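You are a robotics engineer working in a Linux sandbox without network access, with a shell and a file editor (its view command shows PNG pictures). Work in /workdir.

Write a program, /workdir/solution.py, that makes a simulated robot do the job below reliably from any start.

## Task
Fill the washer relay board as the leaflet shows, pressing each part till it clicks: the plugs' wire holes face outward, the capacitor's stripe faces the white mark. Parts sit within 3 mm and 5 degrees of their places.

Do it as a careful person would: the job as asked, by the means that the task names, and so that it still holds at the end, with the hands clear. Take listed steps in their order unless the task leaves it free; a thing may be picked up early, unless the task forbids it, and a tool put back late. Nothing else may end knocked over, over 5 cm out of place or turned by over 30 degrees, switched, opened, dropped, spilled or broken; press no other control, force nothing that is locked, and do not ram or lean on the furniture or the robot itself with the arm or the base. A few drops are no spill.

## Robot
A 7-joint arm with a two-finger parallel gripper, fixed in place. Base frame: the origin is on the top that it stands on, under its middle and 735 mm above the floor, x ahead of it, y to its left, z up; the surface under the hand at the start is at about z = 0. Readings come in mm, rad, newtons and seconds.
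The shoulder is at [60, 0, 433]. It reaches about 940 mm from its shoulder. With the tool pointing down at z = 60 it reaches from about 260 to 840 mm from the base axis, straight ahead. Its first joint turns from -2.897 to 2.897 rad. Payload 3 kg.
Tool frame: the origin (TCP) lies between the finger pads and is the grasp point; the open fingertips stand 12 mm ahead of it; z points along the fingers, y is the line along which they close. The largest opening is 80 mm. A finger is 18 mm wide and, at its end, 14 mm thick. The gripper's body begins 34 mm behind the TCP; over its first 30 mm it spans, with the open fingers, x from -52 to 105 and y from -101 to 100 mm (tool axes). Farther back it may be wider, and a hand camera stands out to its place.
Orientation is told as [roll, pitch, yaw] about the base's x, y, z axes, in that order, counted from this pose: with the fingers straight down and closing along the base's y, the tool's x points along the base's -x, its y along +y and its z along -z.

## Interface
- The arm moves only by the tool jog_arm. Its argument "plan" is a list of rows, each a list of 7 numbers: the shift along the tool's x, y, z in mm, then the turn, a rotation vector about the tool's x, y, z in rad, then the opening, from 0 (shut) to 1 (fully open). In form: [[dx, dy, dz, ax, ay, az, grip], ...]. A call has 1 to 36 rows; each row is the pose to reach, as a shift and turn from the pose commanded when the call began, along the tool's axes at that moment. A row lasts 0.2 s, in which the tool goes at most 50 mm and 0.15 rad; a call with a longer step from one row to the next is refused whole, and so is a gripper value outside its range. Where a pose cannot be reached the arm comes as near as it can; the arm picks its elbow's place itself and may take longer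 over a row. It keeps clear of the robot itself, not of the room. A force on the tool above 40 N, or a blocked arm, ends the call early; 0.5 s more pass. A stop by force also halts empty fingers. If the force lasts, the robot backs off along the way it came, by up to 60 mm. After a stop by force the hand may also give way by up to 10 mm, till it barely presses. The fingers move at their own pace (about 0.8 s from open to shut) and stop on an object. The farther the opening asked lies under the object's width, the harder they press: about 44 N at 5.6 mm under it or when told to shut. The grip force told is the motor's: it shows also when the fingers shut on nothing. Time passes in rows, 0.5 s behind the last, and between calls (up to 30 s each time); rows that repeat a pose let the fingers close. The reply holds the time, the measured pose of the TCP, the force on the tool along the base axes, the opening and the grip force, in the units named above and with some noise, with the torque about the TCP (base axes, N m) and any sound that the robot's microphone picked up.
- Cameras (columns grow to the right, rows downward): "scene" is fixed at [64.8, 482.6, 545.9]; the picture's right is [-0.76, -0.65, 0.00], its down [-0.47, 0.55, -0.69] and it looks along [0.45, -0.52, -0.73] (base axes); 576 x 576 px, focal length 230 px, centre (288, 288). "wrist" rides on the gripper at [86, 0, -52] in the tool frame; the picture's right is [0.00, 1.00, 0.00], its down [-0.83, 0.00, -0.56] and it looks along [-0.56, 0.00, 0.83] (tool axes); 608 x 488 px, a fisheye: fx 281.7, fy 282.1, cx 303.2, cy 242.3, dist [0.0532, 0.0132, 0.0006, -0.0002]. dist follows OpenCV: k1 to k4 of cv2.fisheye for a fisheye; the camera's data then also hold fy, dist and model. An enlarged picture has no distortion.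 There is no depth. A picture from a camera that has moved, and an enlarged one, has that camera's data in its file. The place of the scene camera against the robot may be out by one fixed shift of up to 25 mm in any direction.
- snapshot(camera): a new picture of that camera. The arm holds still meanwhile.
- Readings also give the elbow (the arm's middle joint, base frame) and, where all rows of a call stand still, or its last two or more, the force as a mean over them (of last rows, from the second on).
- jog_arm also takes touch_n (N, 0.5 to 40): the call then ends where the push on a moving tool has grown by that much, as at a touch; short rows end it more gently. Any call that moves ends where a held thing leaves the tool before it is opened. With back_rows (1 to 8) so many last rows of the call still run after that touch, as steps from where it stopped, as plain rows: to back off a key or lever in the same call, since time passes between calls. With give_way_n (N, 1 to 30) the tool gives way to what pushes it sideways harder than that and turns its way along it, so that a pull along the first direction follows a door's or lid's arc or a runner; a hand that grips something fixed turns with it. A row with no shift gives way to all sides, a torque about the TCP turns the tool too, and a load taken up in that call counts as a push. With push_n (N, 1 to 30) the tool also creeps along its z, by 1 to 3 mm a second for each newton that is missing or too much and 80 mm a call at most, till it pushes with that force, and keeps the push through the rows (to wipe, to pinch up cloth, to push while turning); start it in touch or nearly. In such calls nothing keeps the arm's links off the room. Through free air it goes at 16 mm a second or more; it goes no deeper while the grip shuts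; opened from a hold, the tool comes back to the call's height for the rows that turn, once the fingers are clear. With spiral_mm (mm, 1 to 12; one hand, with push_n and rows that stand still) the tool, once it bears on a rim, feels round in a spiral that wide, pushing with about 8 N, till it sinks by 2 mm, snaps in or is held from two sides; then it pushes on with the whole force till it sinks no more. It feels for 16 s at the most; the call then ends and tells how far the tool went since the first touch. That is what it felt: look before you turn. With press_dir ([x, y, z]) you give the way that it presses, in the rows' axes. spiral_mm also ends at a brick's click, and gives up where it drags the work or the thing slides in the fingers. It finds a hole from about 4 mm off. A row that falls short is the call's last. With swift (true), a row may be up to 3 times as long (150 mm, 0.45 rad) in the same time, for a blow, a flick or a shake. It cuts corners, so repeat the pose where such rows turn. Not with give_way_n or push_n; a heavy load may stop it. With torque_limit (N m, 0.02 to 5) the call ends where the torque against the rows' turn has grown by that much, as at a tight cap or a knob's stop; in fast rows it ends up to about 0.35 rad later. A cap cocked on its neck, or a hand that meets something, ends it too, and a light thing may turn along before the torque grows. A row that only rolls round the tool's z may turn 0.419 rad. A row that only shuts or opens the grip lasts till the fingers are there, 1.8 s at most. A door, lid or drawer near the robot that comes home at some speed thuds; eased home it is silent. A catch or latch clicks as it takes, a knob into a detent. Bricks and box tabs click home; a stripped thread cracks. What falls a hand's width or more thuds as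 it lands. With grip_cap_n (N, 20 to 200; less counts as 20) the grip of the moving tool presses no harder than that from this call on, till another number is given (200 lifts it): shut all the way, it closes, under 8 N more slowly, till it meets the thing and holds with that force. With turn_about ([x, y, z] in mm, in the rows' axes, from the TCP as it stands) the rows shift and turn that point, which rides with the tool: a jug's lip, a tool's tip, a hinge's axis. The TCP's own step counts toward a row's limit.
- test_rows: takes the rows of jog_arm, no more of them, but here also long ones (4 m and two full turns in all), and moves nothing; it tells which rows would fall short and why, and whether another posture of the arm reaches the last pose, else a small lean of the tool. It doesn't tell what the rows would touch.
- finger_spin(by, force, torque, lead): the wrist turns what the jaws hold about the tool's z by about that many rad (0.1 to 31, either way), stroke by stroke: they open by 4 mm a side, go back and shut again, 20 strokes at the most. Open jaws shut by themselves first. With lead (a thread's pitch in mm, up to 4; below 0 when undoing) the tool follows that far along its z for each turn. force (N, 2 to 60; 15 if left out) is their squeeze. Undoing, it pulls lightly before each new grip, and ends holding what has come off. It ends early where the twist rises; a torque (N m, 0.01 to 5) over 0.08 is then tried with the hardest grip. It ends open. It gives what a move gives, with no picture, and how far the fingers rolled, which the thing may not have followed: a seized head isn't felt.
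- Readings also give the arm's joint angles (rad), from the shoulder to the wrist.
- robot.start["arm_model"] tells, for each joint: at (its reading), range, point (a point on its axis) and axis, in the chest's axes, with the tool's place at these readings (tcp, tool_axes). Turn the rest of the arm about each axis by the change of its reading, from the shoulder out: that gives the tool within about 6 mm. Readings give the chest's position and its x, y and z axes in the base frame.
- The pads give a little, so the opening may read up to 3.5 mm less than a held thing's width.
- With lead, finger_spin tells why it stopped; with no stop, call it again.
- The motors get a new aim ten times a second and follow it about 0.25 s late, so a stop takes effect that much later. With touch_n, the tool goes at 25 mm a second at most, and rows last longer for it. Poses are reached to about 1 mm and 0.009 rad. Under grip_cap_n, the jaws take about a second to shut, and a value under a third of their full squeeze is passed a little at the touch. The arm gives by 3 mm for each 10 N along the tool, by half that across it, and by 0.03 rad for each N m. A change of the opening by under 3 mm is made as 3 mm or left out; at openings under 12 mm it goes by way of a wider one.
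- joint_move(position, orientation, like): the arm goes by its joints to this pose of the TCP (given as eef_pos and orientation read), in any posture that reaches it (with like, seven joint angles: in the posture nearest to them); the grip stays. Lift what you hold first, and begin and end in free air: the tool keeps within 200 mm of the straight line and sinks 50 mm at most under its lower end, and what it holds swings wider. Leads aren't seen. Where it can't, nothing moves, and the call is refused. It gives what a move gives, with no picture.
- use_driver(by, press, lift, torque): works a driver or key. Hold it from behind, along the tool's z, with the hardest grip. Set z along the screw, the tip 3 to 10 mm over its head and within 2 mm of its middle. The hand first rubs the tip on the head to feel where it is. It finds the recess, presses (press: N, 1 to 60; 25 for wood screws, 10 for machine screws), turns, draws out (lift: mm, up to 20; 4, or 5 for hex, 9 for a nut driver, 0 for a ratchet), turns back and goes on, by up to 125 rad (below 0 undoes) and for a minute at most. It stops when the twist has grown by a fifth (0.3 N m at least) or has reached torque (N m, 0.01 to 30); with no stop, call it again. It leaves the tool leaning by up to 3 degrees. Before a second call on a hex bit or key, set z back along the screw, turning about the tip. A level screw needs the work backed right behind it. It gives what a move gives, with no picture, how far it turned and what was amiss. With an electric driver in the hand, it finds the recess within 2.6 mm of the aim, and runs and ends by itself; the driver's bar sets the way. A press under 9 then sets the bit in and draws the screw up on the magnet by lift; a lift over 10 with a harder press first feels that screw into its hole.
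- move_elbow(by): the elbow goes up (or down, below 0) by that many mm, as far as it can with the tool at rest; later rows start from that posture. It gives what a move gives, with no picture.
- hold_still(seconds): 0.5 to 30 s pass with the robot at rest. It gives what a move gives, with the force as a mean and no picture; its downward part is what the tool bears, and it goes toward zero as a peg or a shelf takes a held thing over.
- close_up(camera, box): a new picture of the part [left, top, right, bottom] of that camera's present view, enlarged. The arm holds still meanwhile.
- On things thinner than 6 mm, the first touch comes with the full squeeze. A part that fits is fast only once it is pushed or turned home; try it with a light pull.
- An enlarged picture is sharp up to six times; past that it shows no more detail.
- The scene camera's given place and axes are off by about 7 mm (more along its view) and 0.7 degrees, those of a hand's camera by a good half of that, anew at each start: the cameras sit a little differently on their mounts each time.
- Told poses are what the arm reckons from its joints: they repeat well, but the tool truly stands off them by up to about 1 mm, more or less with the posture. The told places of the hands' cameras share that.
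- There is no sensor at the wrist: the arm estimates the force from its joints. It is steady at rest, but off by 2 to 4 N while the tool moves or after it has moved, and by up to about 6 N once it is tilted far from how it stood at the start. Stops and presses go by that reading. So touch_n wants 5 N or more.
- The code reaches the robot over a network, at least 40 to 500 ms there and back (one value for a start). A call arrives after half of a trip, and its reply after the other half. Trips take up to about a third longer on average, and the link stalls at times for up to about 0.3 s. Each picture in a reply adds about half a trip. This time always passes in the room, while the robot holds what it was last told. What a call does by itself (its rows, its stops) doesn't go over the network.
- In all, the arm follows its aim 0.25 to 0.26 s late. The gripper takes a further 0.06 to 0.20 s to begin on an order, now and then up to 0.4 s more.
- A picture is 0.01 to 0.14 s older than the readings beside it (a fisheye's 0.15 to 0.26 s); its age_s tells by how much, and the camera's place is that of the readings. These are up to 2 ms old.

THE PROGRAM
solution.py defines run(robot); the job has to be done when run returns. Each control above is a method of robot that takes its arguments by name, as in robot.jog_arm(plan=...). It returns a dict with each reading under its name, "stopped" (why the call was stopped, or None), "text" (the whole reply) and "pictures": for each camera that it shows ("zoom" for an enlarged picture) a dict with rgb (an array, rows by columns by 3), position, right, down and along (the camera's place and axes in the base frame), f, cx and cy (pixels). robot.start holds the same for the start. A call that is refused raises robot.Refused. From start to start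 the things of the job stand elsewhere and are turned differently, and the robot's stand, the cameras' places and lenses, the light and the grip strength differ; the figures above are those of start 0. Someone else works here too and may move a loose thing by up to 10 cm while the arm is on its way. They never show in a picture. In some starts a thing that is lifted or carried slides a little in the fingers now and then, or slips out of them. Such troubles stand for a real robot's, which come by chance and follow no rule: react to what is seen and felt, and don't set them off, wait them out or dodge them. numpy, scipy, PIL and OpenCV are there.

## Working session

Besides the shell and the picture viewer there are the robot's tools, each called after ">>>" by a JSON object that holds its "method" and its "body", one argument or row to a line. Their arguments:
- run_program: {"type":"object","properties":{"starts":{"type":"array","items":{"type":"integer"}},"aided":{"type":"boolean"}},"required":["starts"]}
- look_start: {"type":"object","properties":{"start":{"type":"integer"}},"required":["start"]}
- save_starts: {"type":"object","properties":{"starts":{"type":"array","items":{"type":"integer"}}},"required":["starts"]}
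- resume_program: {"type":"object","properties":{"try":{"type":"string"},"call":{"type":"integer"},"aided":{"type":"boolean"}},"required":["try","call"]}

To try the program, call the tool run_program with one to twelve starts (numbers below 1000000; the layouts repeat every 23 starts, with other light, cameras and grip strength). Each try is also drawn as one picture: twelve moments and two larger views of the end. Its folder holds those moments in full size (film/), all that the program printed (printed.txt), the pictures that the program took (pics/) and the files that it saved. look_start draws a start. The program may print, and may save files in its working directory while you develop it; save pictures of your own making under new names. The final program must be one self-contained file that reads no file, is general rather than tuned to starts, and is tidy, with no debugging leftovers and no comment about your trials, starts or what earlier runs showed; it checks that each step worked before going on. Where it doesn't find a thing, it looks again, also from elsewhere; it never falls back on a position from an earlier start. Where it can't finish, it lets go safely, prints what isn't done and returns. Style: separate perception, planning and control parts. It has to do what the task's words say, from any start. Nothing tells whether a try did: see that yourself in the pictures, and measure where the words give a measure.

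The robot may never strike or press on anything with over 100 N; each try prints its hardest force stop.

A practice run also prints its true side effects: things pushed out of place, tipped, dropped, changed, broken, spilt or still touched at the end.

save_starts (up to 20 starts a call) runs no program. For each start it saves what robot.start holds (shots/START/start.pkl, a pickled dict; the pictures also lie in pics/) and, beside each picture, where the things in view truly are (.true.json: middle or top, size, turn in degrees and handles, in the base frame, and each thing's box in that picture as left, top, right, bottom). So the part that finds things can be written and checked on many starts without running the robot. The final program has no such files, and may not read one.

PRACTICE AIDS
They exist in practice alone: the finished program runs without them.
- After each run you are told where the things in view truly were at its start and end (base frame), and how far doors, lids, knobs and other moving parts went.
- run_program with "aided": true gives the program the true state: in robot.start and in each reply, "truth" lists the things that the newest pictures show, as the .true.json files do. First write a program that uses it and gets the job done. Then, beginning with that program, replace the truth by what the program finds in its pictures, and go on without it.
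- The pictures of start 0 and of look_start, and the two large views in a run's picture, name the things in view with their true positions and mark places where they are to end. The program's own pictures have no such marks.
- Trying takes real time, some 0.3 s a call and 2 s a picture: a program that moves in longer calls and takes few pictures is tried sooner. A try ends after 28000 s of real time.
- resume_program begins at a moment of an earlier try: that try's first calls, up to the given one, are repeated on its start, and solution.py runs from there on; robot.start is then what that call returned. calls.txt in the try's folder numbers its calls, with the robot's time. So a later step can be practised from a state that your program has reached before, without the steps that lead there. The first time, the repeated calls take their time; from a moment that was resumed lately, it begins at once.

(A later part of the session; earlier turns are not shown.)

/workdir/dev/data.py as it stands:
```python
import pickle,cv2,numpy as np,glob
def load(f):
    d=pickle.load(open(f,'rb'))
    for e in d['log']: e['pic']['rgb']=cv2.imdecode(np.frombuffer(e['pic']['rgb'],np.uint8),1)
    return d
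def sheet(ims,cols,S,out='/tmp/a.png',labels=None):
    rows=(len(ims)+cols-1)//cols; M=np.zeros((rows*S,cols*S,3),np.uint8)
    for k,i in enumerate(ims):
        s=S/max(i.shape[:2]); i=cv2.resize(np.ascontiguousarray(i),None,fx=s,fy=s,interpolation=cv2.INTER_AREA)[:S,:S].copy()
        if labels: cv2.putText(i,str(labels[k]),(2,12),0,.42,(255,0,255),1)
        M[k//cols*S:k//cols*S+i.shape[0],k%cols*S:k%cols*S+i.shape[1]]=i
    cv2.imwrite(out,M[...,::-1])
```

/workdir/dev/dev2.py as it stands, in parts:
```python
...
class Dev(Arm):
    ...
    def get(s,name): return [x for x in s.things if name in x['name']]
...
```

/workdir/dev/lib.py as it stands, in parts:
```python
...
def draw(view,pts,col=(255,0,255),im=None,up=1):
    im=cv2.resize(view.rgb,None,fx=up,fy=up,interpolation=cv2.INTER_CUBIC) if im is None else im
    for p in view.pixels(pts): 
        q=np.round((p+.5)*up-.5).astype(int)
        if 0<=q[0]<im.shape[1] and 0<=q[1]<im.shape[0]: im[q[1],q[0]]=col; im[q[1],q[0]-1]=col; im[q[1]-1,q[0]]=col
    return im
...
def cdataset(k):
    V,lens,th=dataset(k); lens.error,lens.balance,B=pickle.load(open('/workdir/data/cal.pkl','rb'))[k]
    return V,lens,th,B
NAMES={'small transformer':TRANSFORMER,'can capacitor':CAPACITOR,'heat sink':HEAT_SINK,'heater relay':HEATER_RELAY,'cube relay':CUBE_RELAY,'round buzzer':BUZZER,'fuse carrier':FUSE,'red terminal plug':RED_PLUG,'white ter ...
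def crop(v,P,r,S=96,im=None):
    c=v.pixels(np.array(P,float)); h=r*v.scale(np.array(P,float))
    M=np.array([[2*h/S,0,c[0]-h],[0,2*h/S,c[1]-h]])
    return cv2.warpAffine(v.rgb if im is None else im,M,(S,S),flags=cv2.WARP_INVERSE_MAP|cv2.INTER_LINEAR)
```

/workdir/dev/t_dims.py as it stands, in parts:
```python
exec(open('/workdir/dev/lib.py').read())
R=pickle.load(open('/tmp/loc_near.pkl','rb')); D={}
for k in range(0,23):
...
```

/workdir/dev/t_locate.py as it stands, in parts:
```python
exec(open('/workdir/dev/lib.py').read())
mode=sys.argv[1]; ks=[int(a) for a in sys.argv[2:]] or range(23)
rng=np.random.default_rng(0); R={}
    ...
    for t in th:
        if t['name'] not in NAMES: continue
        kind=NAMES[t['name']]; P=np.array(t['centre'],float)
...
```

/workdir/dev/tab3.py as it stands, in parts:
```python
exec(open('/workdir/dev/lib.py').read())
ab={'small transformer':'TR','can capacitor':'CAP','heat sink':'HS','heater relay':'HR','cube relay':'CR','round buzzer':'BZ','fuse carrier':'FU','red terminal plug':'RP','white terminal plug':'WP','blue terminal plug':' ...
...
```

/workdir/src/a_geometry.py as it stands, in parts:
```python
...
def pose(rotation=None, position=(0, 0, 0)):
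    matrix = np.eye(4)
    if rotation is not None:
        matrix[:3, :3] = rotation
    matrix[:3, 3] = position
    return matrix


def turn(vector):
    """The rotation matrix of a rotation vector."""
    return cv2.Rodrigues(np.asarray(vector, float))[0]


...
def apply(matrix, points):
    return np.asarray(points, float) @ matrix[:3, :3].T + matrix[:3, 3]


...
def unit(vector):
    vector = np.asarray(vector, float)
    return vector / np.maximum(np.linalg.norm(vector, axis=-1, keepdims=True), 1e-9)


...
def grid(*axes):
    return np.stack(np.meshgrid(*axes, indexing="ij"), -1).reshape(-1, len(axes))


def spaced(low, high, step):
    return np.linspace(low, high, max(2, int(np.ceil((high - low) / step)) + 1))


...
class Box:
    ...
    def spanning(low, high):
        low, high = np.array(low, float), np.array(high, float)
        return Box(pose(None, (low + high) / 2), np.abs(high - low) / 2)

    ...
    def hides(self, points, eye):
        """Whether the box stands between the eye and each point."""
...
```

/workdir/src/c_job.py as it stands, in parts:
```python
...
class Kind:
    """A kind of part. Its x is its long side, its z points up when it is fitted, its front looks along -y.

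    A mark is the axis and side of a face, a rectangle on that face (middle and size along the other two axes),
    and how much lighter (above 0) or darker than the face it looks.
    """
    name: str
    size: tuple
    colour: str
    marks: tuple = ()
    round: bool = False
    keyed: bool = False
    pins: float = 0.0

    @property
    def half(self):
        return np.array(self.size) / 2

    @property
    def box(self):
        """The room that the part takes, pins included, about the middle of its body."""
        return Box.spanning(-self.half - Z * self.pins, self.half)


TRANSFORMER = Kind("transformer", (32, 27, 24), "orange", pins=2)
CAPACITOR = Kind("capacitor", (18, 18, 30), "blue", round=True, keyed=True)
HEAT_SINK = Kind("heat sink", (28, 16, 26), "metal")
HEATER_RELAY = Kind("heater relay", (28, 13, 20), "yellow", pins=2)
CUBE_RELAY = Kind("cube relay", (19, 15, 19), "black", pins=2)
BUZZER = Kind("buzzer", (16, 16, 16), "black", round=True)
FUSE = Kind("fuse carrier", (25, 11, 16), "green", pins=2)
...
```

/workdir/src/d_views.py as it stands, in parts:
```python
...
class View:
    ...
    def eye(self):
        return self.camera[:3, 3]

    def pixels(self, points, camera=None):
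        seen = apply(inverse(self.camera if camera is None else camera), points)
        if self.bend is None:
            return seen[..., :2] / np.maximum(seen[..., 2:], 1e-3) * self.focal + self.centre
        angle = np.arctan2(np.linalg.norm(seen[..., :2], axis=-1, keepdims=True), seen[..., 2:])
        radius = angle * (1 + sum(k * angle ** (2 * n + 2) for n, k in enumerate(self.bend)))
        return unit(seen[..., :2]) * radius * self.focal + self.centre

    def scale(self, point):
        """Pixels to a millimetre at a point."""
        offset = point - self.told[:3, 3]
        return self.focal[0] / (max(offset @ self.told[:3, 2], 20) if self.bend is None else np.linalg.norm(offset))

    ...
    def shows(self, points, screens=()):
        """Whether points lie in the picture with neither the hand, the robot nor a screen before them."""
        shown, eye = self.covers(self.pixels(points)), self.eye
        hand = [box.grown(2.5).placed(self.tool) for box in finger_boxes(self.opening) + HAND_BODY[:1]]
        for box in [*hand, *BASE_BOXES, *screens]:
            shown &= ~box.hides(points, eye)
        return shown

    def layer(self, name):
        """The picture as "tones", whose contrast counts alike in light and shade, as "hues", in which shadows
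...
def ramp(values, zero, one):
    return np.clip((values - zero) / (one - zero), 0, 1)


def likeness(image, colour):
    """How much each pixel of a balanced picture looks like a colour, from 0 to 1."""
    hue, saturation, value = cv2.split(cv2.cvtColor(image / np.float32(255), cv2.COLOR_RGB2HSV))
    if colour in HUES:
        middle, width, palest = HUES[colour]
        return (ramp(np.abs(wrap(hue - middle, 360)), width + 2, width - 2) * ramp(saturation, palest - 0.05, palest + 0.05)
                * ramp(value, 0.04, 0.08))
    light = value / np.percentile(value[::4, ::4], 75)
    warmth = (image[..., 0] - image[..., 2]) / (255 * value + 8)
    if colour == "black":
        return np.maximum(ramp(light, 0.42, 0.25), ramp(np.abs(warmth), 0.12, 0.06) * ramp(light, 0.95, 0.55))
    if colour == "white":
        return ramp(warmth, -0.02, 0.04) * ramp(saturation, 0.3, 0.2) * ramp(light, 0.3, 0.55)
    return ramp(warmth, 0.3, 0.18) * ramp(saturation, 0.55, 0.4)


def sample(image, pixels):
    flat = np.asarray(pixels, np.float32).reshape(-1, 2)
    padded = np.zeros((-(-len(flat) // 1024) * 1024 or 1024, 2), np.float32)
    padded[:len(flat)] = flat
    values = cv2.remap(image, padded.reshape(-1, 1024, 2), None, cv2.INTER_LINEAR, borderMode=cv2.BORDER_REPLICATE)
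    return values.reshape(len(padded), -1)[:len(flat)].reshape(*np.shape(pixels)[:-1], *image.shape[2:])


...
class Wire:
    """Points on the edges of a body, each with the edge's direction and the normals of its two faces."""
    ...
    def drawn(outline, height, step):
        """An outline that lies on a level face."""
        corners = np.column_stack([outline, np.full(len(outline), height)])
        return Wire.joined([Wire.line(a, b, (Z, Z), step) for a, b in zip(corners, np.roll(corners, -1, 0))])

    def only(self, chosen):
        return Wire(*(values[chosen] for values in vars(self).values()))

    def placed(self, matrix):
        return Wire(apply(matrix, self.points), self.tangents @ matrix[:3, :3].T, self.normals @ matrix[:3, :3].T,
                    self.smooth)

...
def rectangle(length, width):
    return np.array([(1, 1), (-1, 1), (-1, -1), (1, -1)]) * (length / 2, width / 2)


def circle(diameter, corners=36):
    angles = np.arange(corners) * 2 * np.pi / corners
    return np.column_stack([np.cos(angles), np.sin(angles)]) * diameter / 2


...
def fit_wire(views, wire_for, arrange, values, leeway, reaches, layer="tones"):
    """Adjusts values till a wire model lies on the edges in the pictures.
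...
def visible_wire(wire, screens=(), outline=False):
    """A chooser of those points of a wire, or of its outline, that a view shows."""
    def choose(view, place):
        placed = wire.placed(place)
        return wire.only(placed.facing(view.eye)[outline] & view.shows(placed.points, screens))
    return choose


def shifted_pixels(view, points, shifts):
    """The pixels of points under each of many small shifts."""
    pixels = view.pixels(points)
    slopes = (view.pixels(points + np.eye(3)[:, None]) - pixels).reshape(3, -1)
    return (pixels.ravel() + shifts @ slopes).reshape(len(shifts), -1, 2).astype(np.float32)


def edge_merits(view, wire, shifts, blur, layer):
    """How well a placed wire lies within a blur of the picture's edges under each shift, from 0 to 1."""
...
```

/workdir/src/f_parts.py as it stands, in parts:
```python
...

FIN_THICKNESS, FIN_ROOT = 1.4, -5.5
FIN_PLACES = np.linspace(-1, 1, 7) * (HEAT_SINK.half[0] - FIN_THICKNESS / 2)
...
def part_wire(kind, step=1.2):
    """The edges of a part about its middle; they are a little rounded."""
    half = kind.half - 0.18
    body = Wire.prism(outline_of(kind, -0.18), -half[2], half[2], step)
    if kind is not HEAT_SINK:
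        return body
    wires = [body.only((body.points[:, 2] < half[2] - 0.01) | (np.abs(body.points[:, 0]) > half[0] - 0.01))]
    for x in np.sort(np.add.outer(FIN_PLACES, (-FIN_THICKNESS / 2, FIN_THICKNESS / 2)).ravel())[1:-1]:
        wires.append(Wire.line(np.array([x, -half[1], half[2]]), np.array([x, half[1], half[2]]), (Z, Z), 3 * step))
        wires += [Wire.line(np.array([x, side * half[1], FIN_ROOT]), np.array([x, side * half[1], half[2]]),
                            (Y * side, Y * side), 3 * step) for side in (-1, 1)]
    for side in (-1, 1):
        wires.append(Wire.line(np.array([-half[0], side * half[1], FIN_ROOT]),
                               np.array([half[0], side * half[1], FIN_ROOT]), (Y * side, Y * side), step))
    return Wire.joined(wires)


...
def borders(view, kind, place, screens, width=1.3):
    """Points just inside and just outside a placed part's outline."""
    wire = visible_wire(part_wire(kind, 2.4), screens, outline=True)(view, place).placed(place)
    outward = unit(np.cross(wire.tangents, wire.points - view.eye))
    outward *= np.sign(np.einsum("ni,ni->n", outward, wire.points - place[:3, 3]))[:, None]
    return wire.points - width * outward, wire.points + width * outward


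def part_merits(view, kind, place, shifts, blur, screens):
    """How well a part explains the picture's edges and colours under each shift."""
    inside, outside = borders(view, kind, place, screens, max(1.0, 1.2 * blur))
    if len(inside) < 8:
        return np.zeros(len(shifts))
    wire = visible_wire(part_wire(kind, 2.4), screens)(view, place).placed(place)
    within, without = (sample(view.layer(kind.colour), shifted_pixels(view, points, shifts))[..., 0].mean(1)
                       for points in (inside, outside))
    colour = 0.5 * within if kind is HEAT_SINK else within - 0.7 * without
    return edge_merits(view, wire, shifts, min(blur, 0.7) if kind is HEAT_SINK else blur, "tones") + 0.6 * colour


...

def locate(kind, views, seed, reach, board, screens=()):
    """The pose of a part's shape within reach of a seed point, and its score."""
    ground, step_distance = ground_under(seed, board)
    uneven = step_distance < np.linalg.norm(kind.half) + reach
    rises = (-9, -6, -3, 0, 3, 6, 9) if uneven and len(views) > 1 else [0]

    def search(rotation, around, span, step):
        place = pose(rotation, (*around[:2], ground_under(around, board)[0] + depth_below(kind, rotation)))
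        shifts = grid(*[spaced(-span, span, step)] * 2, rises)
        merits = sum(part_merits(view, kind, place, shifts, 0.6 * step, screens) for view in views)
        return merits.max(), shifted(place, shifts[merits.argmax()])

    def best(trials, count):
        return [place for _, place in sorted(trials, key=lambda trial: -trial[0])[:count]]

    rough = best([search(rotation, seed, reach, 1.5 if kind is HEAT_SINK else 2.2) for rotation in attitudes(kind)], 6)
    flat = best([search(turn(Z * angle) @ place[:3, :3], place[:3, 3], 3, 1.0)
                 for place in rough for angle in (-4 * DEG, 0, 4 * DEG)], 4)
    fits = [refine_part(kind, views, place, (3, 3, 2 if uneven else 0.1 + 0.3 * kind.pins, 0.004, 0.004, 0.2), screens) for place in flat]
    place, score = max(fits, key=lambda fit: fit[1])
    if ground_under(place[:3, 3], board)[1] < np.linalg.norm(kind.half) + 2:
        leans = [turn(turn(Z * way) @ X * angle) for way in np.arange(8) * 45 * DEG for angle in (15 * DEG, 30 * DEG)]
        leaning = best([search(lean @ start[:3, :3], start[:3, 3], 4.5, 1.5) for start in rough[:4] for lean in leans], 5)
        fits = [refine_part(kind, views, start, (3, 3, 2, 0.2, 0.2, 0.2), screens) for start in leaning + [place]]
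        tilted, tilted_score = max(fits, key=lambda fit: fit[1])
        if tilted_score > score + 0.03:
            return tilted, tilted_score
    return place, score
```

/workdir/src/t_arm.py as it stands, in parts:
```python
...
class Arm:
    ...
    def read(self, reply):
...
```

View /tmp/a.png

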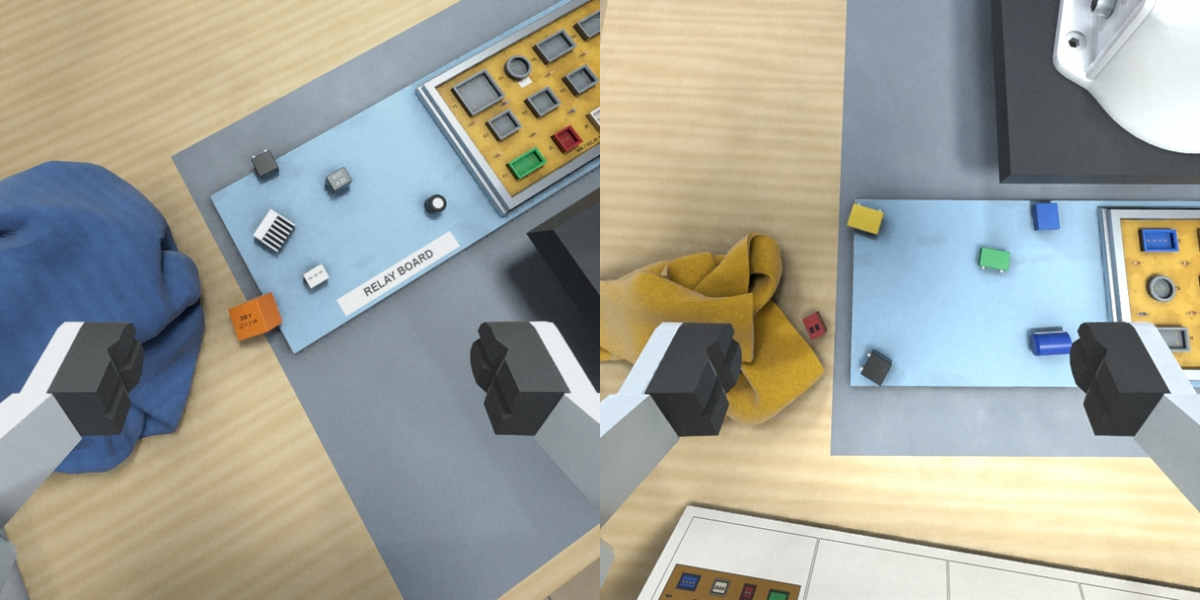

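```bash
cd /workdir && python3 - <<'EOF'
import re
s=open('src/c_job.py').read()
old=s[s.index('    """A kind of part.'):s.index('    round: bool')]
new='''    """A kind of part. Its x is its long side, its z points up when it is fitted, its front looks along -y.

    A keyed part has to face the right way; the others may also be fitted turned round.
    """
    name: str
    size: tuple
    colour: str
'''
s=s.replace(old,new); open('src/c_job.py','w').write(s)
s=open('src/f_parts.py').read()
s=s.replace("FIN_THICKNESS, FIN_ROOT = 1.4, -5.5","FIN_THICKNESS, FIN_ROOT = 1.5, -5.0")
open('src/f_parts.py','w').write(s)
EOF
cat > src/g_marks.py <<'EOF'


# ======================================================================================
# Perception: which way round a part lies
# ======================================================================================

@dataclass
class Mark:
    """A patch on a part's face, and by how much it looks lighter than its border on a logarithmic scale."""
    inside: np.ndarray
    border: np.ndarray
    normal: np.ndarray
    contrast: float


def patch(face, middle, length, width, contrast):
    """A rectangular mark on a face, which is a pose with its z pointing out of the part."""
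    inside = grid(spaced(-length / 2, length / 2, 0.35), spaced(-width / 2, width / 2, 0.35), [0])
    border = Wire.drawn(rectangle(length + 1.9, width + 1.9), 0, 0.7).points
    return Mark(apply(face, inside + (*middle, 0)), apply(face, border + (*middle, 0)), face[:3, 2], contrast)


def disc(face, diameter, border, contrast):
    inside = np.concatenate([Wire.drawn(circle(diameter * share), 0, 1).points for share in (0.45, 0.75)])
    return Mark(apply(face, inside), apply(face, Wire.drawn(circle(border), 0, 1).points), face[:3, 2], contrast)


@functools.lru_cache(maxsize=None)
def part_marks(kind):
    """The print, screws, wire holes and pins that tell a part's faces apart."""
    top, front = pose(None, Z * kind.half[2]), pose(turn(X * np.pi / 2), -Y * kind.half[1])
    if kind is TRANSFORMER:
        return [patch(top, (0, 3), 12, 3, -0.3), patch(top, (0, -3), 20, 3, -0.18)]
    if kind is HEATER_RELAY:
        return [patch(top, (0, 2.5), 16, 2.8, -0.3), patch(top, (0, -2.7), 8, 2.6, -0.2)]
    if kind in (CUBE_RELAY, FUSE):
        rise = 3.0 if kind is CUBE_RELAY else 2.2
        return [patch(top, (0, y), 9, 2.8, 0.25 if kind is CUBE_RELAY else 0.15) for y in (-rise, rise)]
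    if kind is CAPACITOR:
        return [disc(top, 13, 15.5, 0.5)]
    if kind is BUZZER:
        return [disc(top, 9.5, 13, 0.9)]
    if kind is HEAT_SINK:
        return []
    poles = round((kind.size[0] - 3) / 5)
    places = (np.arange(poles) - (poles - 1) / 2) * 5.08
    return ([patch(front, (x, 1.8), 2.4, 4, -0.6) for x in places] + [patch(top, (x, 0), 2.4, 2.4, 0.0) for x in places])


@functools.lru_cache(maxsize=None)
def symmetries(kind):
    """The turns after which a part's body has the same shape as before."""
    if kind.round:
        return [np.eye(4), pose(turn(X * np.pi))]
    if kind is HEAT_SINK:
        return [np.eye(4)]
    turns = np.round(Rotation.create_group("O").as_matrix())
    return [pose(rotation) for rotation in turns if np.allclose(np.abs(rotation) @ kind.size, kind.size)]


def mark_evidence(view, mark, place, screens):
    """How strongly a picture speaks for a mark, or below zero against it."""
    inside, border = apply(place, mark.inside), apply(place, mark.border)
    middle = inside.mean(0)
    facing = (place[:3, :3] @ mark.normal) @ unit(view.eye - middle)
    if facing < 0.2 or view.shows(np.concatenate([inside[::7], border[::3]]), screens).mean() < 0.9:
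        return 0.0
    tones = sample(view.layer("tones"), view.pixels(inside)) - np.median(sample(view.layer("tones"), view.pixels(border)), 0)
    if mark.contrast:
        found = tones.mean() / mark.contrast
    else:
        found = np.linalg.norm(tones, axis=1).mean() / 0.55
    return (np.clip(found, 0, 1) - 0.4) * ramp(facing, 0.2, 0.45) * ramp(facing * view.scale(middle), 0.3, 1.5)


def orient(kind, views, place, screens=()):
    """Turns the pose of a part's shape so that its marks agree with the pictures.

    Gives the pose, and by how much it beats those with another top and those with another front.
    """
    marks = part_marks(kind)
    poses = [place @ symmetry for symmetry in symmetries(kind)]
    merits = np.array([sum(mark_evidence(view, mark, option, screens) for view in views for mark in marks)
                       for option in poses])
    best = poses[merits.argmax()]
    leads = [merits.max() - max((merit for merit, other in zip(merits, poses) if other[:3, axis] @ best[:3, axis] < 0.5),
                                default=-9) for axis in (2, 1)]
    return best, leads[0], (leads[1] if kind.keyed and not kind.round else 9)
EOF
cat > /tmp/hs2.py <<'EOF'
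exec(open('/workdir/dev/lib.py').read())
R=pickle.load(open('/tmp/loc_near.pkl','rb'))
import collections
res=collections.defaultdict(list); ims=[];labs=[]
for k in R:
    V,lens,th,B=cdataset(k)
    for o in R[k]:
        kind=NAMES[o['name']]
        if kind is HEAT_SINK or o['bad']: continue
        P=o['P']
        vs=[v for m in ('far','near') for v in V.get(m+':'+o['name'],[]) if np.linalg.norm(v.P-P)<6 and v.shows(P+grid((-8,8),(-8,8),[0])).mean()>.7 and v.rgb.std()>12 and not any(Box.spanning(*b).placed(B).hides(P[None],v.eye)[0] for b in [((-600,-60,0),(-385,160,125)),((390,-80,0),(600,120,70))])]
        T,a,b=orient(kind,vs,o['T'])
        tilt=np.degrees(np.arccos(T[2,2]))
        res[o['name']].append((a,b))
        if abs(tilt-o['truth']['tilt'])>8 or min(a,b)<0.25:
            print(k,o['name'],round(tilt),o['truth']['tilt'],round(a,2),round(b,2),len(vs))
            for v in vs:
                pts=np.concatenate([apply(T,m.border) for m in part_marks(kind) if (T[:3,:3]@m.normal)@(v.eye-T[:3,3])>0] or [T[None,:3,3]])
                ims.append(crop(v,P,24,120,draw(v,pts))); labs.append(f'{k} {a:.2f} {b:.2f}')
for n in res: print(n,np.percentile(res[n],[0,10,50],axis=0).T.round(2).tolist())
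sheet(ims[:96],12,120,labels=labs)
EOF
ls -la /tmp/loc_*.pkl; python3 /tmp/hs2.py
```

```text
-rw-r--r-- 1 agent agent 17873219 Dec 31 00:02 /tmp/loc_far.pkl
-rw-r--r-- 1 agent agent 32128432 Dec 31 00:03 /tmp/loc_near.pkl
0 cube relay 180 180 0.0 9 2
0 red terminal plug 90 90 0.22 0.0 2
0 white terminal plug 90 90 0.23 2.39 2
1 blue terminal plug 90 90 0.0 4.79 3
2 cube relay 90 90 0.0 9 2
3 can capacitor 90 90 0.23 9 3
4 can capacitor 90 90 0.17 9 2
4 cube relay 90 90 0.0 9 2
5 small transformer 0 0 0.15 9 3
5 heater relay 90 90 0.14 9 3
5 cube relay 90 90 0.24 9 3
5 cube relay 90 90 0.0 9 3
6 small transformer 0 0 0.03 9 2
8 cube relay 90 90 0.0 9 3
8 cube relay 106 105 0.0 9 2
10 small transformer 0 0 0.14 9 2
11 small transformer 0 0 0.07 9 3
11 cube relay 90 90 0.11 9 3
12 small transformer 180 0 0.61 9 3
12 can capacitor 90 90 0.23 9 2
12 heater relay 90 90 0.25 9 3
14 small transformer 0 0 0.04 9 3
14 cube relay 90 90 0.13 9 3
14 cube relay 82 90 0.55 9 2
14 cube relay 90 90 0.0 9 3
15 small transformer 180 0 0.09 9 2
15 cube relay 90 90 0.0 9 3
16 small transformer 180 0 0.24 9 2
16 cube relay 90 90 0.0 9 3
17 small transformer 0 0 0.24 9 3
17 cube relay 90 90 0.24 9 3
18 red terminal plug 90 90 0.27 0.0 2
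18 blue terminal plug 90 90 0.0 1.59 1
19 cube relay 90 90 0.08 9 3
19 red terminal plug 90 90 0.66 0.0 2
20 cube relay 90 90 0.08 9 3
20 cube relay 90 90 0.01 9 3
21 small transformer 0 0 0.17 9 3
21 cube relay 90 90 0.0 9 3
21 white terminal plug 90 90 0.0 2.39 2
22 cube relay 90 90 0.02 9 3
small transformer [[0.03, 0.07, 0.46], [9.0, 9.0, 9.0]]
can capacitor [[0.17, 0.26, 0.52], [9.0, 9.0, 9.0]]
heater relay [[0.14, 0.32, 0.76], [9.0, 9.0, 9.0]]
cube relay [[0.0, 0.0, 1.1], [9.0, 9.0, 9.0]]
round buzzer [[0.45, 0.69, 1.2], [9.0, 9.0, 9.0]]
fuse carrier [[0.68, 0.74, 1.06], [9.0, 9.0, 9.0]]
red terminal plug [[0.22, 0.66, 1.28], [0.0, 0.06, 1.28]]
white terminal plug [[0.0, 0.25, 1.01], [1.16, 1.18, 2.39]]
blue terminal plug [[0.0, 0.63, 2.33], [1.36, 3.18, 4.78]]
```

View /tmp/a.png

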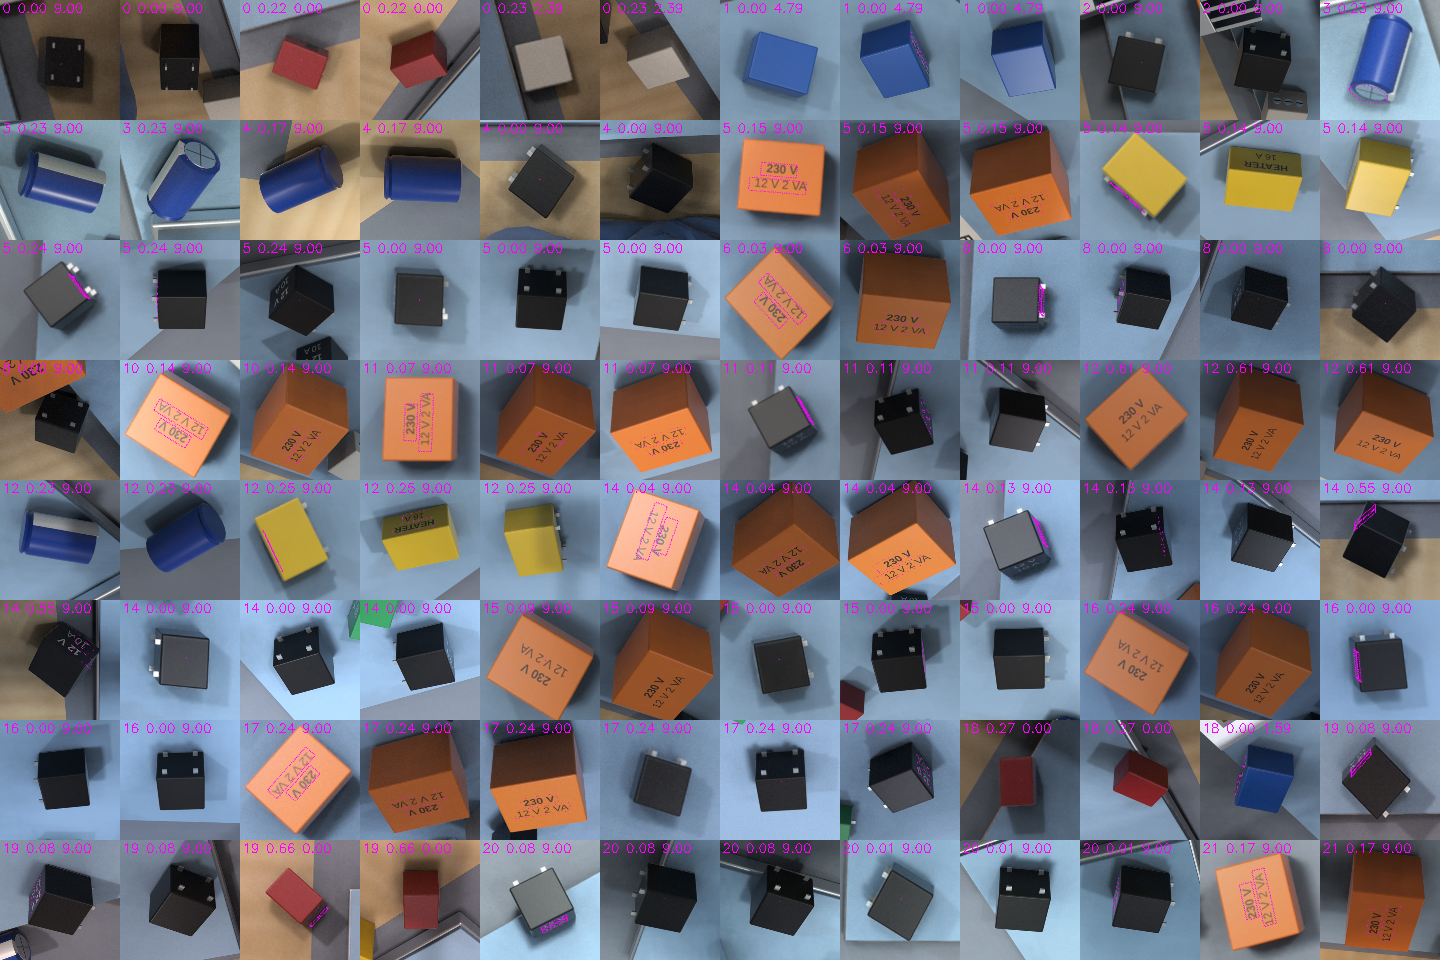

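```bash
cd /workdir && python3 - <<'EOF'
s=open('src/g_marks.py').read()
a=s.index('@dataclass'); b=s.index('@functools.lru_cache(maxsize=None)\ndef symmetries')
s=s[:a]+'''@dataclass
class Mark:
    """A patch on a part's face, and how much it differs from its border on a logarithmic scale."""
    inside: np.ndarray
    border: np.ndarray
    normal: np.ndarray
    contrast: float


def patch(face, middle, length, width, contrast, rise=0.0):
    """A rectangular mark on a face, which is a pose with its z pointing out of the part."""
    inside = grid(spaced(-length / 2, length / 2, 0.35), spaced(-width / 2, width / 2, 0.35), [rise])
    border = Wire.drawn(rectangle(length + 2, width + 2), 0, 0.7).points
    return Mark(apply(face, inside + (*middle, 0)), apply(face, border + (*middle, 0)), face[:3, 2], contrast)


def disc(face, diameter, border, contrast):
    inside = np.concatenate([Wire.drawn(circle(diameter * share), 0, 1).points for share in (0.45, 0.75)])
    return Mark(apply(face, inside), apply(face, Wire.drawn(circle(border), 0, 1).points), face[:3, 2], contrast)


@functools.lru_cache(maxsize=None)
def part_marks(kind):
    """The print, screws, wire holes and pins that tell a part's faces apart."""
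    top, front = pose(None, Z * kind.half[2]), pose(turn(X * np.pi / 2), -Y * kind.half[1])
    bottom = pose(turn(X * np.pi), -Z * kind.half[2])
    if kind is TRANSFORMER:
        return [patch(top, (0, y), 13, 3, 0.15) for y in (-3, 3)]
    if kind is HEATER_RELAY:
        return [patch(top, (0, y), 9, 2.8, 0.2) for y in (-2.6, 2.6)]
    if kind is FUSE:
        return [patch(top, (0, y), 9, 2.6, 0.2) for y in (-2.2, 2.2)]
    if kind is CUBE_RELAY:
        return ([patch(top, (0, y), 9, 2.8, 0.2) for y in (-3, 3)]
                + [patch(bottom, pin, 2, 2, 0.3, 1.0) for pin in grid((-5.9, 5.9), (-4.6, 4.6))])
    if kind is CAPACITOR:
        return [disc(top, 13, 15.5, 0.5)]
    if kind is BUZZER:
        return [disc(top, 9.5, 13, 0.9)]
    if kind is HEAT_SINK:
        return []
    poles = round((kind.size[0] - 3) / 5)
    places = (np.arange(poles) - (poles - 1) / 2) * 5.08
    return [patch(front, (x, 1.8), 2.4, 4, 0.6) for x in places] + [patch(top, (x, 0), 2.6, 2.6, 0.4) for x in places]


'''+s[b:]
a=s.index('def mark_evidence'); b=s.index('def orient')
s=s[:a]+'''def mark_contrast(view, mark, place, screens):
    """How much a mark's patch differs from its border in a picture, and how well it can be seen, from 0 to 1."""
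    inside, border = apply(place, mark.inside), apply(place, mark.border)
    middle = inside.mean(0)
    facing = (place[:3, :3] @ mark.normal) @ unit(view.eye - middle)
    if facing < 0.2 or view.shows(np.concatenate([inside[::7], border[::3]]), screens).mean() < 0.9:
        return 0.0, 0.0
    within, around = (sample(view.layer("tones"), view.pixels(points)) for points in (inside, border))
    within, around = (np.linalg.norm(tones - np.median(around, 0), axis=1) for tones in (within, around))
    return within.mean() - np.percentile(around, 30), ramp(facing, 0.2, 0.45) * ramp(facing * view.scale(middle), 0.3, 1.5)


def mark_evidence(view, mark, place, screens):
    """How strongly a picture speaks for a mark, or below zero against it."""
    contrast, clearness = mark_contrast(view, mark, place, screens)
    return clearness * (np.clip(contrast / mark.contrast, 0, 1) - 0.45)


'''+s[b:]
open('src/g_marks.py','w').write(s)
s=open('/tmp/hs2.py').read()
s=s.replace("        res[o['name']].append((a,b))\n","""        res[o['name']].append((a,b))
        for S in symmetries(kind):
            for v in vs:
                for i,m in enumerate(part_marks(kind)):
                    c,w=mark_contrast(v,m,T@S,())
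                    n=S[:3,:3]@m.normal
                    if w>.5 and min(a,b)>.3: st[(kind.name,tuple(m.normal.round().astype(int).tolist()),bool(n@m.normal>.9))].append(c)
""").replace("ims=[];","st=collections.defaultdict(list); ims=[];")
s+="for q in sorted(st): print(q,len(st[q]),np.percentile(st[q],[0,5,50,95,100]).round(2))\n"
open('/tmp/hs2.py','w').write(s)
EOF
python3 /tmp/hs2.py
```

```text
0 red terminal plug 90 90 0.31 0.0 2
1 blue terminal plug 90 90 0.0 5.38 3
4 can capacitor 90 90 0.17 9 2
7 cube relay 76 76 0.2 9 3
8 cube relay 90 90 0.0 9 3
14 cube relay 82 90 1.83 9 2
15 cube relay 90 90 0.2 9 2
18 red terminal plug 90 90 0.41 0.0 2
18 blue terminal plug 90 90 0.0 1.78 1
19 red terminal plug 90 90 0.86 0.0 2
21 white terminal plug 90 90 0.0 2.68 2
small transformer [[0.67, 1.35, 2.8], [9.0, 9.0, 9.0]]
can capacitor [[0.17, 0.34, 0.55], [9.0, 9.0, 9.0]]
heater relay [[0.53, 0.77, 1.24], [9.0, 9.0, 9.0]]
cube relay [[0.0, 1.03, 2.58], [9.0, 9.0, 9.0]]
round buzzer [[0.49, 0.65, 1.1], [9.0, 9.0, 9.0]]
fuse carrier [[0.53, 0.78, 1.1], [9.0, 9.0, 9.0]]
red terminal plug [[0.31, 0.88, 1.34], [0.0, 0.07, 1.33]]
white terminal plug [[0.0, 0.32, 1.11], [1.32, 1.33, 2.68]]
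blue terminal plug [[0.0, 0.7, 2.2], [1.58, 3.53, 5.27]]
('blue plug', (0, -1, 0), False) 440 [-0.01 -0.01  0.    0.01  0.18]
('blue plug', (0, 0, 1), False) 94 [-0.02 -0.01  0.01  0.02  0.02]
('blue plug', (0, 0, 1), True) 120 [-0.47  0.25  0.6   0.72  0.85]
('buzzer', (0, 0, 1), False) 2 [-0.01 -0.01  0.01  0.03  0.03]
('buzzer', (0, 0, 1), True) 49 [0.43 0.92 1.96 2.31 2.49]
('capacitor', (0, 0, 1), False) 18 [-0.03 -0.02  0.01  0.08  0.11]
('capacitor', (0, 0, 1), True) 12 [0.08 0.17 0.85 1.13 1.2 ]
('cube relay', (0, 0, -1), False) 1390 [-0.04 -0.01  0.01  0.39  0.99]
('cube relay', (0, 0, -1), True) 186 [0.01 0.2  0.96 1.75 1.94]
('cube relay', (0, 0, 1), False) 416 [-0.03 -0.    0.01  0.06  0.4 ]
('cube relay', (0, 0, 1), True) 370 [0.07 0.19 0.47 0.85 1.03]
('fuse carrier', (0, 0, 1), False) 52 [-0.03 -0.03 -0.    0.07  0.08]
('fuse carrier', (0, 0, 1), True) 72 [-0.07  0.18  0.4   0.62  0.67]
('heater relay', (0, 0, 1), False) 60 [-0.05 -0.02  0.    0.02  0.03]
('heater relay', (0, 0, 1), True) 96 [0.09 0.13 0.25 0.5  0.59]
('red plug', (0, -1, 0), False) 283 [-0.06 -0.02  0.    0.01  0.03]
('red plug', (0, -1, 0), True) 32 [0.   0.09 0.38 1.03 1.05]
('red plug', (0, 0, 1), False) 40 [-0.02 -0.02 -0.    0.01  0.01]
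('red plug', (0, 0, 1), True) 176 [-0.03 -0.    0.27  0.79  1.02]
('transformer', (0, 0, 1), False) 4 [0.   0.   0.   0.01 0.01]
('transformer', (0, 0, 1), True) 220 [0.03 0.08 0.18 0.36 0.41]
('white plug', (0, -1, 0), False) 216 [-0.02 -0.01  0.    0.01  0.19]
('white plug', (0, 0, 1), False) 54 [-0.02 -0.02 -0.    0.06  0.07]
('white plug', (0, 0, 1), True) 96 [0.06 0.1  0.39 1.04 1.27]
```

```bash
cd /workdir && sed -i 's/13, 3, 0.15)/13, 3, 0.12)/; s/9, 2.8, 0.2) for y in (-2.6/9, 2.8, 0.15) for y in (-2.6/; s/15.5, 0.5)/15.5, 0.25)/; s/13, 0.9)/13, 0.5)/; s/2.4, 4, 0.6)/2.4, 4, 0.3)/; s/2.6, 2.6, 0.4)/2.6, 2.6, 0.2)/' src/g_marks.py && sed -i "s/if t\['name'\] not in NAMES: continue/if t['name'] not in NAMES or ONLY not in t['name']: continue/; s/^mode=sys.argv\[1\];/import os; ONLY=os.environ.get('ONLY',''); mode=sys.argv[1];/" dev/t_locate.py && (ONLY=heat\ s python3 dev/t_locate.py far | grep -v '\[0. 0. 0. 0.\]' > /tmp/o1 & ONLY=heat\ s python3 dev/t_locate.py near | grep -v '\[0. 0. 0. 0.\]' > /tmp/o2; wait; cat /tmp/o1 /tmp/o2)
```

```text
0 1 0.4
1 heat sink err [ 5.6 -7.9  2. ] tilt 90 67 score 0.69 BAD
3 heat sink err [ 1.3 -1.5  5. ] tilt 0 90 score 0.79 BAD
4 heat sink err [-0.3 -2.2  1.8] tilt 19 57 score 0.86 BAD
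9 heat sink err [-0.2 -2.2  4. ] tilt 12 67 score 0.78 BAD
10 heat sink err [-0.1 -5.7  6. ] tilt 90 90 score 0.79 BAD
12 heat sink err [0.1 4.1 1.1] tilt 86 81 score 0.75 BAD
15 heat sink err [6.9 7.2 1.7] tilt 16 68 score 0.67 BAD
19 heat sink err [ 5.6 -3.1  5. ] tilt 0 90 score 0.68 BAD
20 heat sink err [-4.3 -2.2  5. ] tilt 0 90 score 0.81 BAD
21 heat sink err [-2.2 -2.6  5.8] tilt 90 90 score 0.81 BAD
heat sink [0.67 0.7  0.81 0.91]
0 1 0.7
4 heat sink err [ 2.6 -5.8  0.2] tilt 90 57 score 0.66 BAD
7 heat sink err [ 0.8 -0.7  1. ] tilt 90 0 score 0.81 BAD
heat sink [0.66 0.79 0.85 0.9 ]
```

```bash
cd /workdir && python3 - <<'EOF'
s=open('src/f_parts.py').read()
a=s.index('def part_merits'); b=s.index('def locate')
s=s[:a]+'''def fin_pairs():
    """Pairs of points on the heat sink with their face's normal: fin against gap, and two on a plain face."""
    half, pitch = HEAT_SINK.half, FIN_PLACES[1] - FIN_PLACES[0]
    finned, plain = [], []
    for x, way in [*itertools.product(FIN_PLACES[:-1], [1]), *itertools.product(FIN_PLACES[1:], [-1])]:
        across = X * way * pitch / 2
        finned += [((x, y, half[2]), across, Z) for y in (-5.5, 0, 5.5)]
        finned += [((x, side * half[1], z), across, Y * side) for side in (-1, 1) for z in (-3, 2, 6.5, 11)]
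        plain += [((0.9 * x, side * half[1], z), across, Y * side) for side in (-1, 1) for z in (-11, -7)]
        plain += [((0.9 * x, y, -half[2]), across, -Z) for y in (-4, 4)]
        plain += [((side * half[0], 0.45 * x, z), across[[1, 0, 2]], X * side) for side in (-1, 1) for z in (-9, 0, 9)]
    return np.array(finned), np.array(plain)


FIN_PAIRS = fin_pairs()


def surface_merits(view, kind, place, shifts, width, screens):
    """How well a part explains the picture's colours under each shift; the heat sink is known by its fins."""
    if kind is not HEAT_SINK:
        inside, outside = borders(view, kind, place, screens, width)
        if len(inside) < 8:
            return np.zeros(len(shifts))
        within, without = (sample(view.layer(kind.colour), shifted_pixels(view, points, shifts))[..., 0].mean(1)
                           for points in (inside, outside))
        return within - 0.65 * without
    merits = np.zeros(len(shifts))
    for pairs, finned in zip(FIN_PAIRS, (True, False)):
        first, step, normals = (pairs[:, column] @ place[:3, :3].T for column in range(3))
        first = first + place[:3, 3]
        weights = np.maximum((normals * unit(view.eye - first)).sum(1) - 0.15, 0) * view.shows(first, screens)
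        seen = weights > 0
        if seen.any():
            one, other = (sample(view.layer("tones"), shifted_pixels(view, points[seen], shifts))[..., 1]
                          for points in (first, first + step))
            values = np.tanh((one - other) / 0.3) if finned else -np.tanh(np.abs(one - other) / 0.2)
            merits += values @ weights[seen] / (weights.sum() + 3)
    return merits


def part_merits(view, kind, place, shifts, blur, screens):
    """How well a part explains the picture's edges and colours under each shift."""
    wire = visible_wire(part_wire(kind, 2.4), screens, outline=kind is HEAT_SINK)(view, place).placed(place)
    if len(wire.points) < 8:
        return np.zeros(len(shifts))
    return (edge_merits(view, wire, shifts, blur, "tones")
            + 0.6 * surface_merits(view, kind, place, shifts, max(1.0, 1.2 * blur), screens))


def refine_part(kind, views, start, leeway, screens=(), reaches=(2.2, 1.6, 1.2, 0.9, 0.7)):
    """The pose near a start at which a part's edges lie on those in the pictures, and a score from 0 to 1.

    The leeway is along and about the base's axes. Each picture may be out by a little of its own.
    """
    def arrange(values, index):
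        place = pose(turn(values[3:6]) @ start[:3, :3], start[:3, 3] + values[:3])
        return place, views[index].camera @ pose(None, (*values[6 + 2 * index:][:2], 0))

    if kind is HEAT_SINK:
        reaches = np.minimum(reaches, 1.0)
    leeway = [*leeway] + [0.12 if len(views) > 1 else 0.01] * (2 * len(views))
    values, agreement = fit_wire(views, visible_wire(part_wire(kind), screens), arrange, np.zeros(len(leeway)),
                                 leeway, reaches)
    place = arrange(values, 0)[0]
    surfaces = [surface_merits(view, kind, place, (view.eye - arrange(values, index)[1][:3, 3])[None], 1.3, screens)
                for index, view in enumerate(views)]
    share = 0.45 if kind is HEAT_SINK else 0.3
    return place, (1 - share) * agreement + share * np.mean(surfaces)


'''+s[b:]
s=s.replace('''    wires = [body.only(''','''    wires = [body.only(''')
open('src/f_parts.py','w').write(s)
s=open('src/d_views.py').read()
s=s.replace('''    if colour == "white":
        return ramp(warmth, -0.02, 0.04) * ramp(saturation, 0.3, 0.2) * ramp(light, 0.3, 0.55)
    return ramp(warmth, 0.3, 0.18) * ramp(saturation, 0.55, 0.4)
''','''    return ramp(warmth, -0.02, 0.04) * ramp(saturation, 0.3, 0.2) * ramp(light, 0.3, 0.55)
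''')
open('src/d_views.py','w').write(s)
EOF
(ONLY=heat\ s python3 dev/t_locate.py far | grep -v '\[0. 0. 0. 0.\]' > /tmp/o1 & ONLY=heat\ s python3 dev/t_locate.py near | grep -v '\[0. 0. 0. 0.\]' > /tmp/o2; wait; cat /tmp/o1 /tmp/o2)
```

```text
0 1 0.4
3 heat sink err [ 1.3 -1.5  5. ] tilt 0 90 score 0.8 BAD
4 heat sink err [-0.3 -2.2  1.8] tilt 19 57 score 0.84 BAD
12 heat sink err [-5.1  9.5 -2. ] tilt 0 81 score 0.44 BAD
15 heat sink err [-4.5  3.  -2. ] tilt 5 68 score 0.59 BAD
heat sink [0.44 0.73 0.85 0.88]
0 1 0.7
4 heat sink err [-3.9  0.6 -5.9] tilt 90 57 score 0.47 BAD
12 heat sink err [7.3 1.1 4.3] tilt 62 81 score 0.29 BAD
15 heat sink err [ 0.9  0.8 -0.4] tilt 61 68 score 0.42 
18 heat sink err [ 0.6 -0.3  0. ] tilt 0 0 score 0.5 
heat sink [0.29 0.47 0.73 0.82]
```

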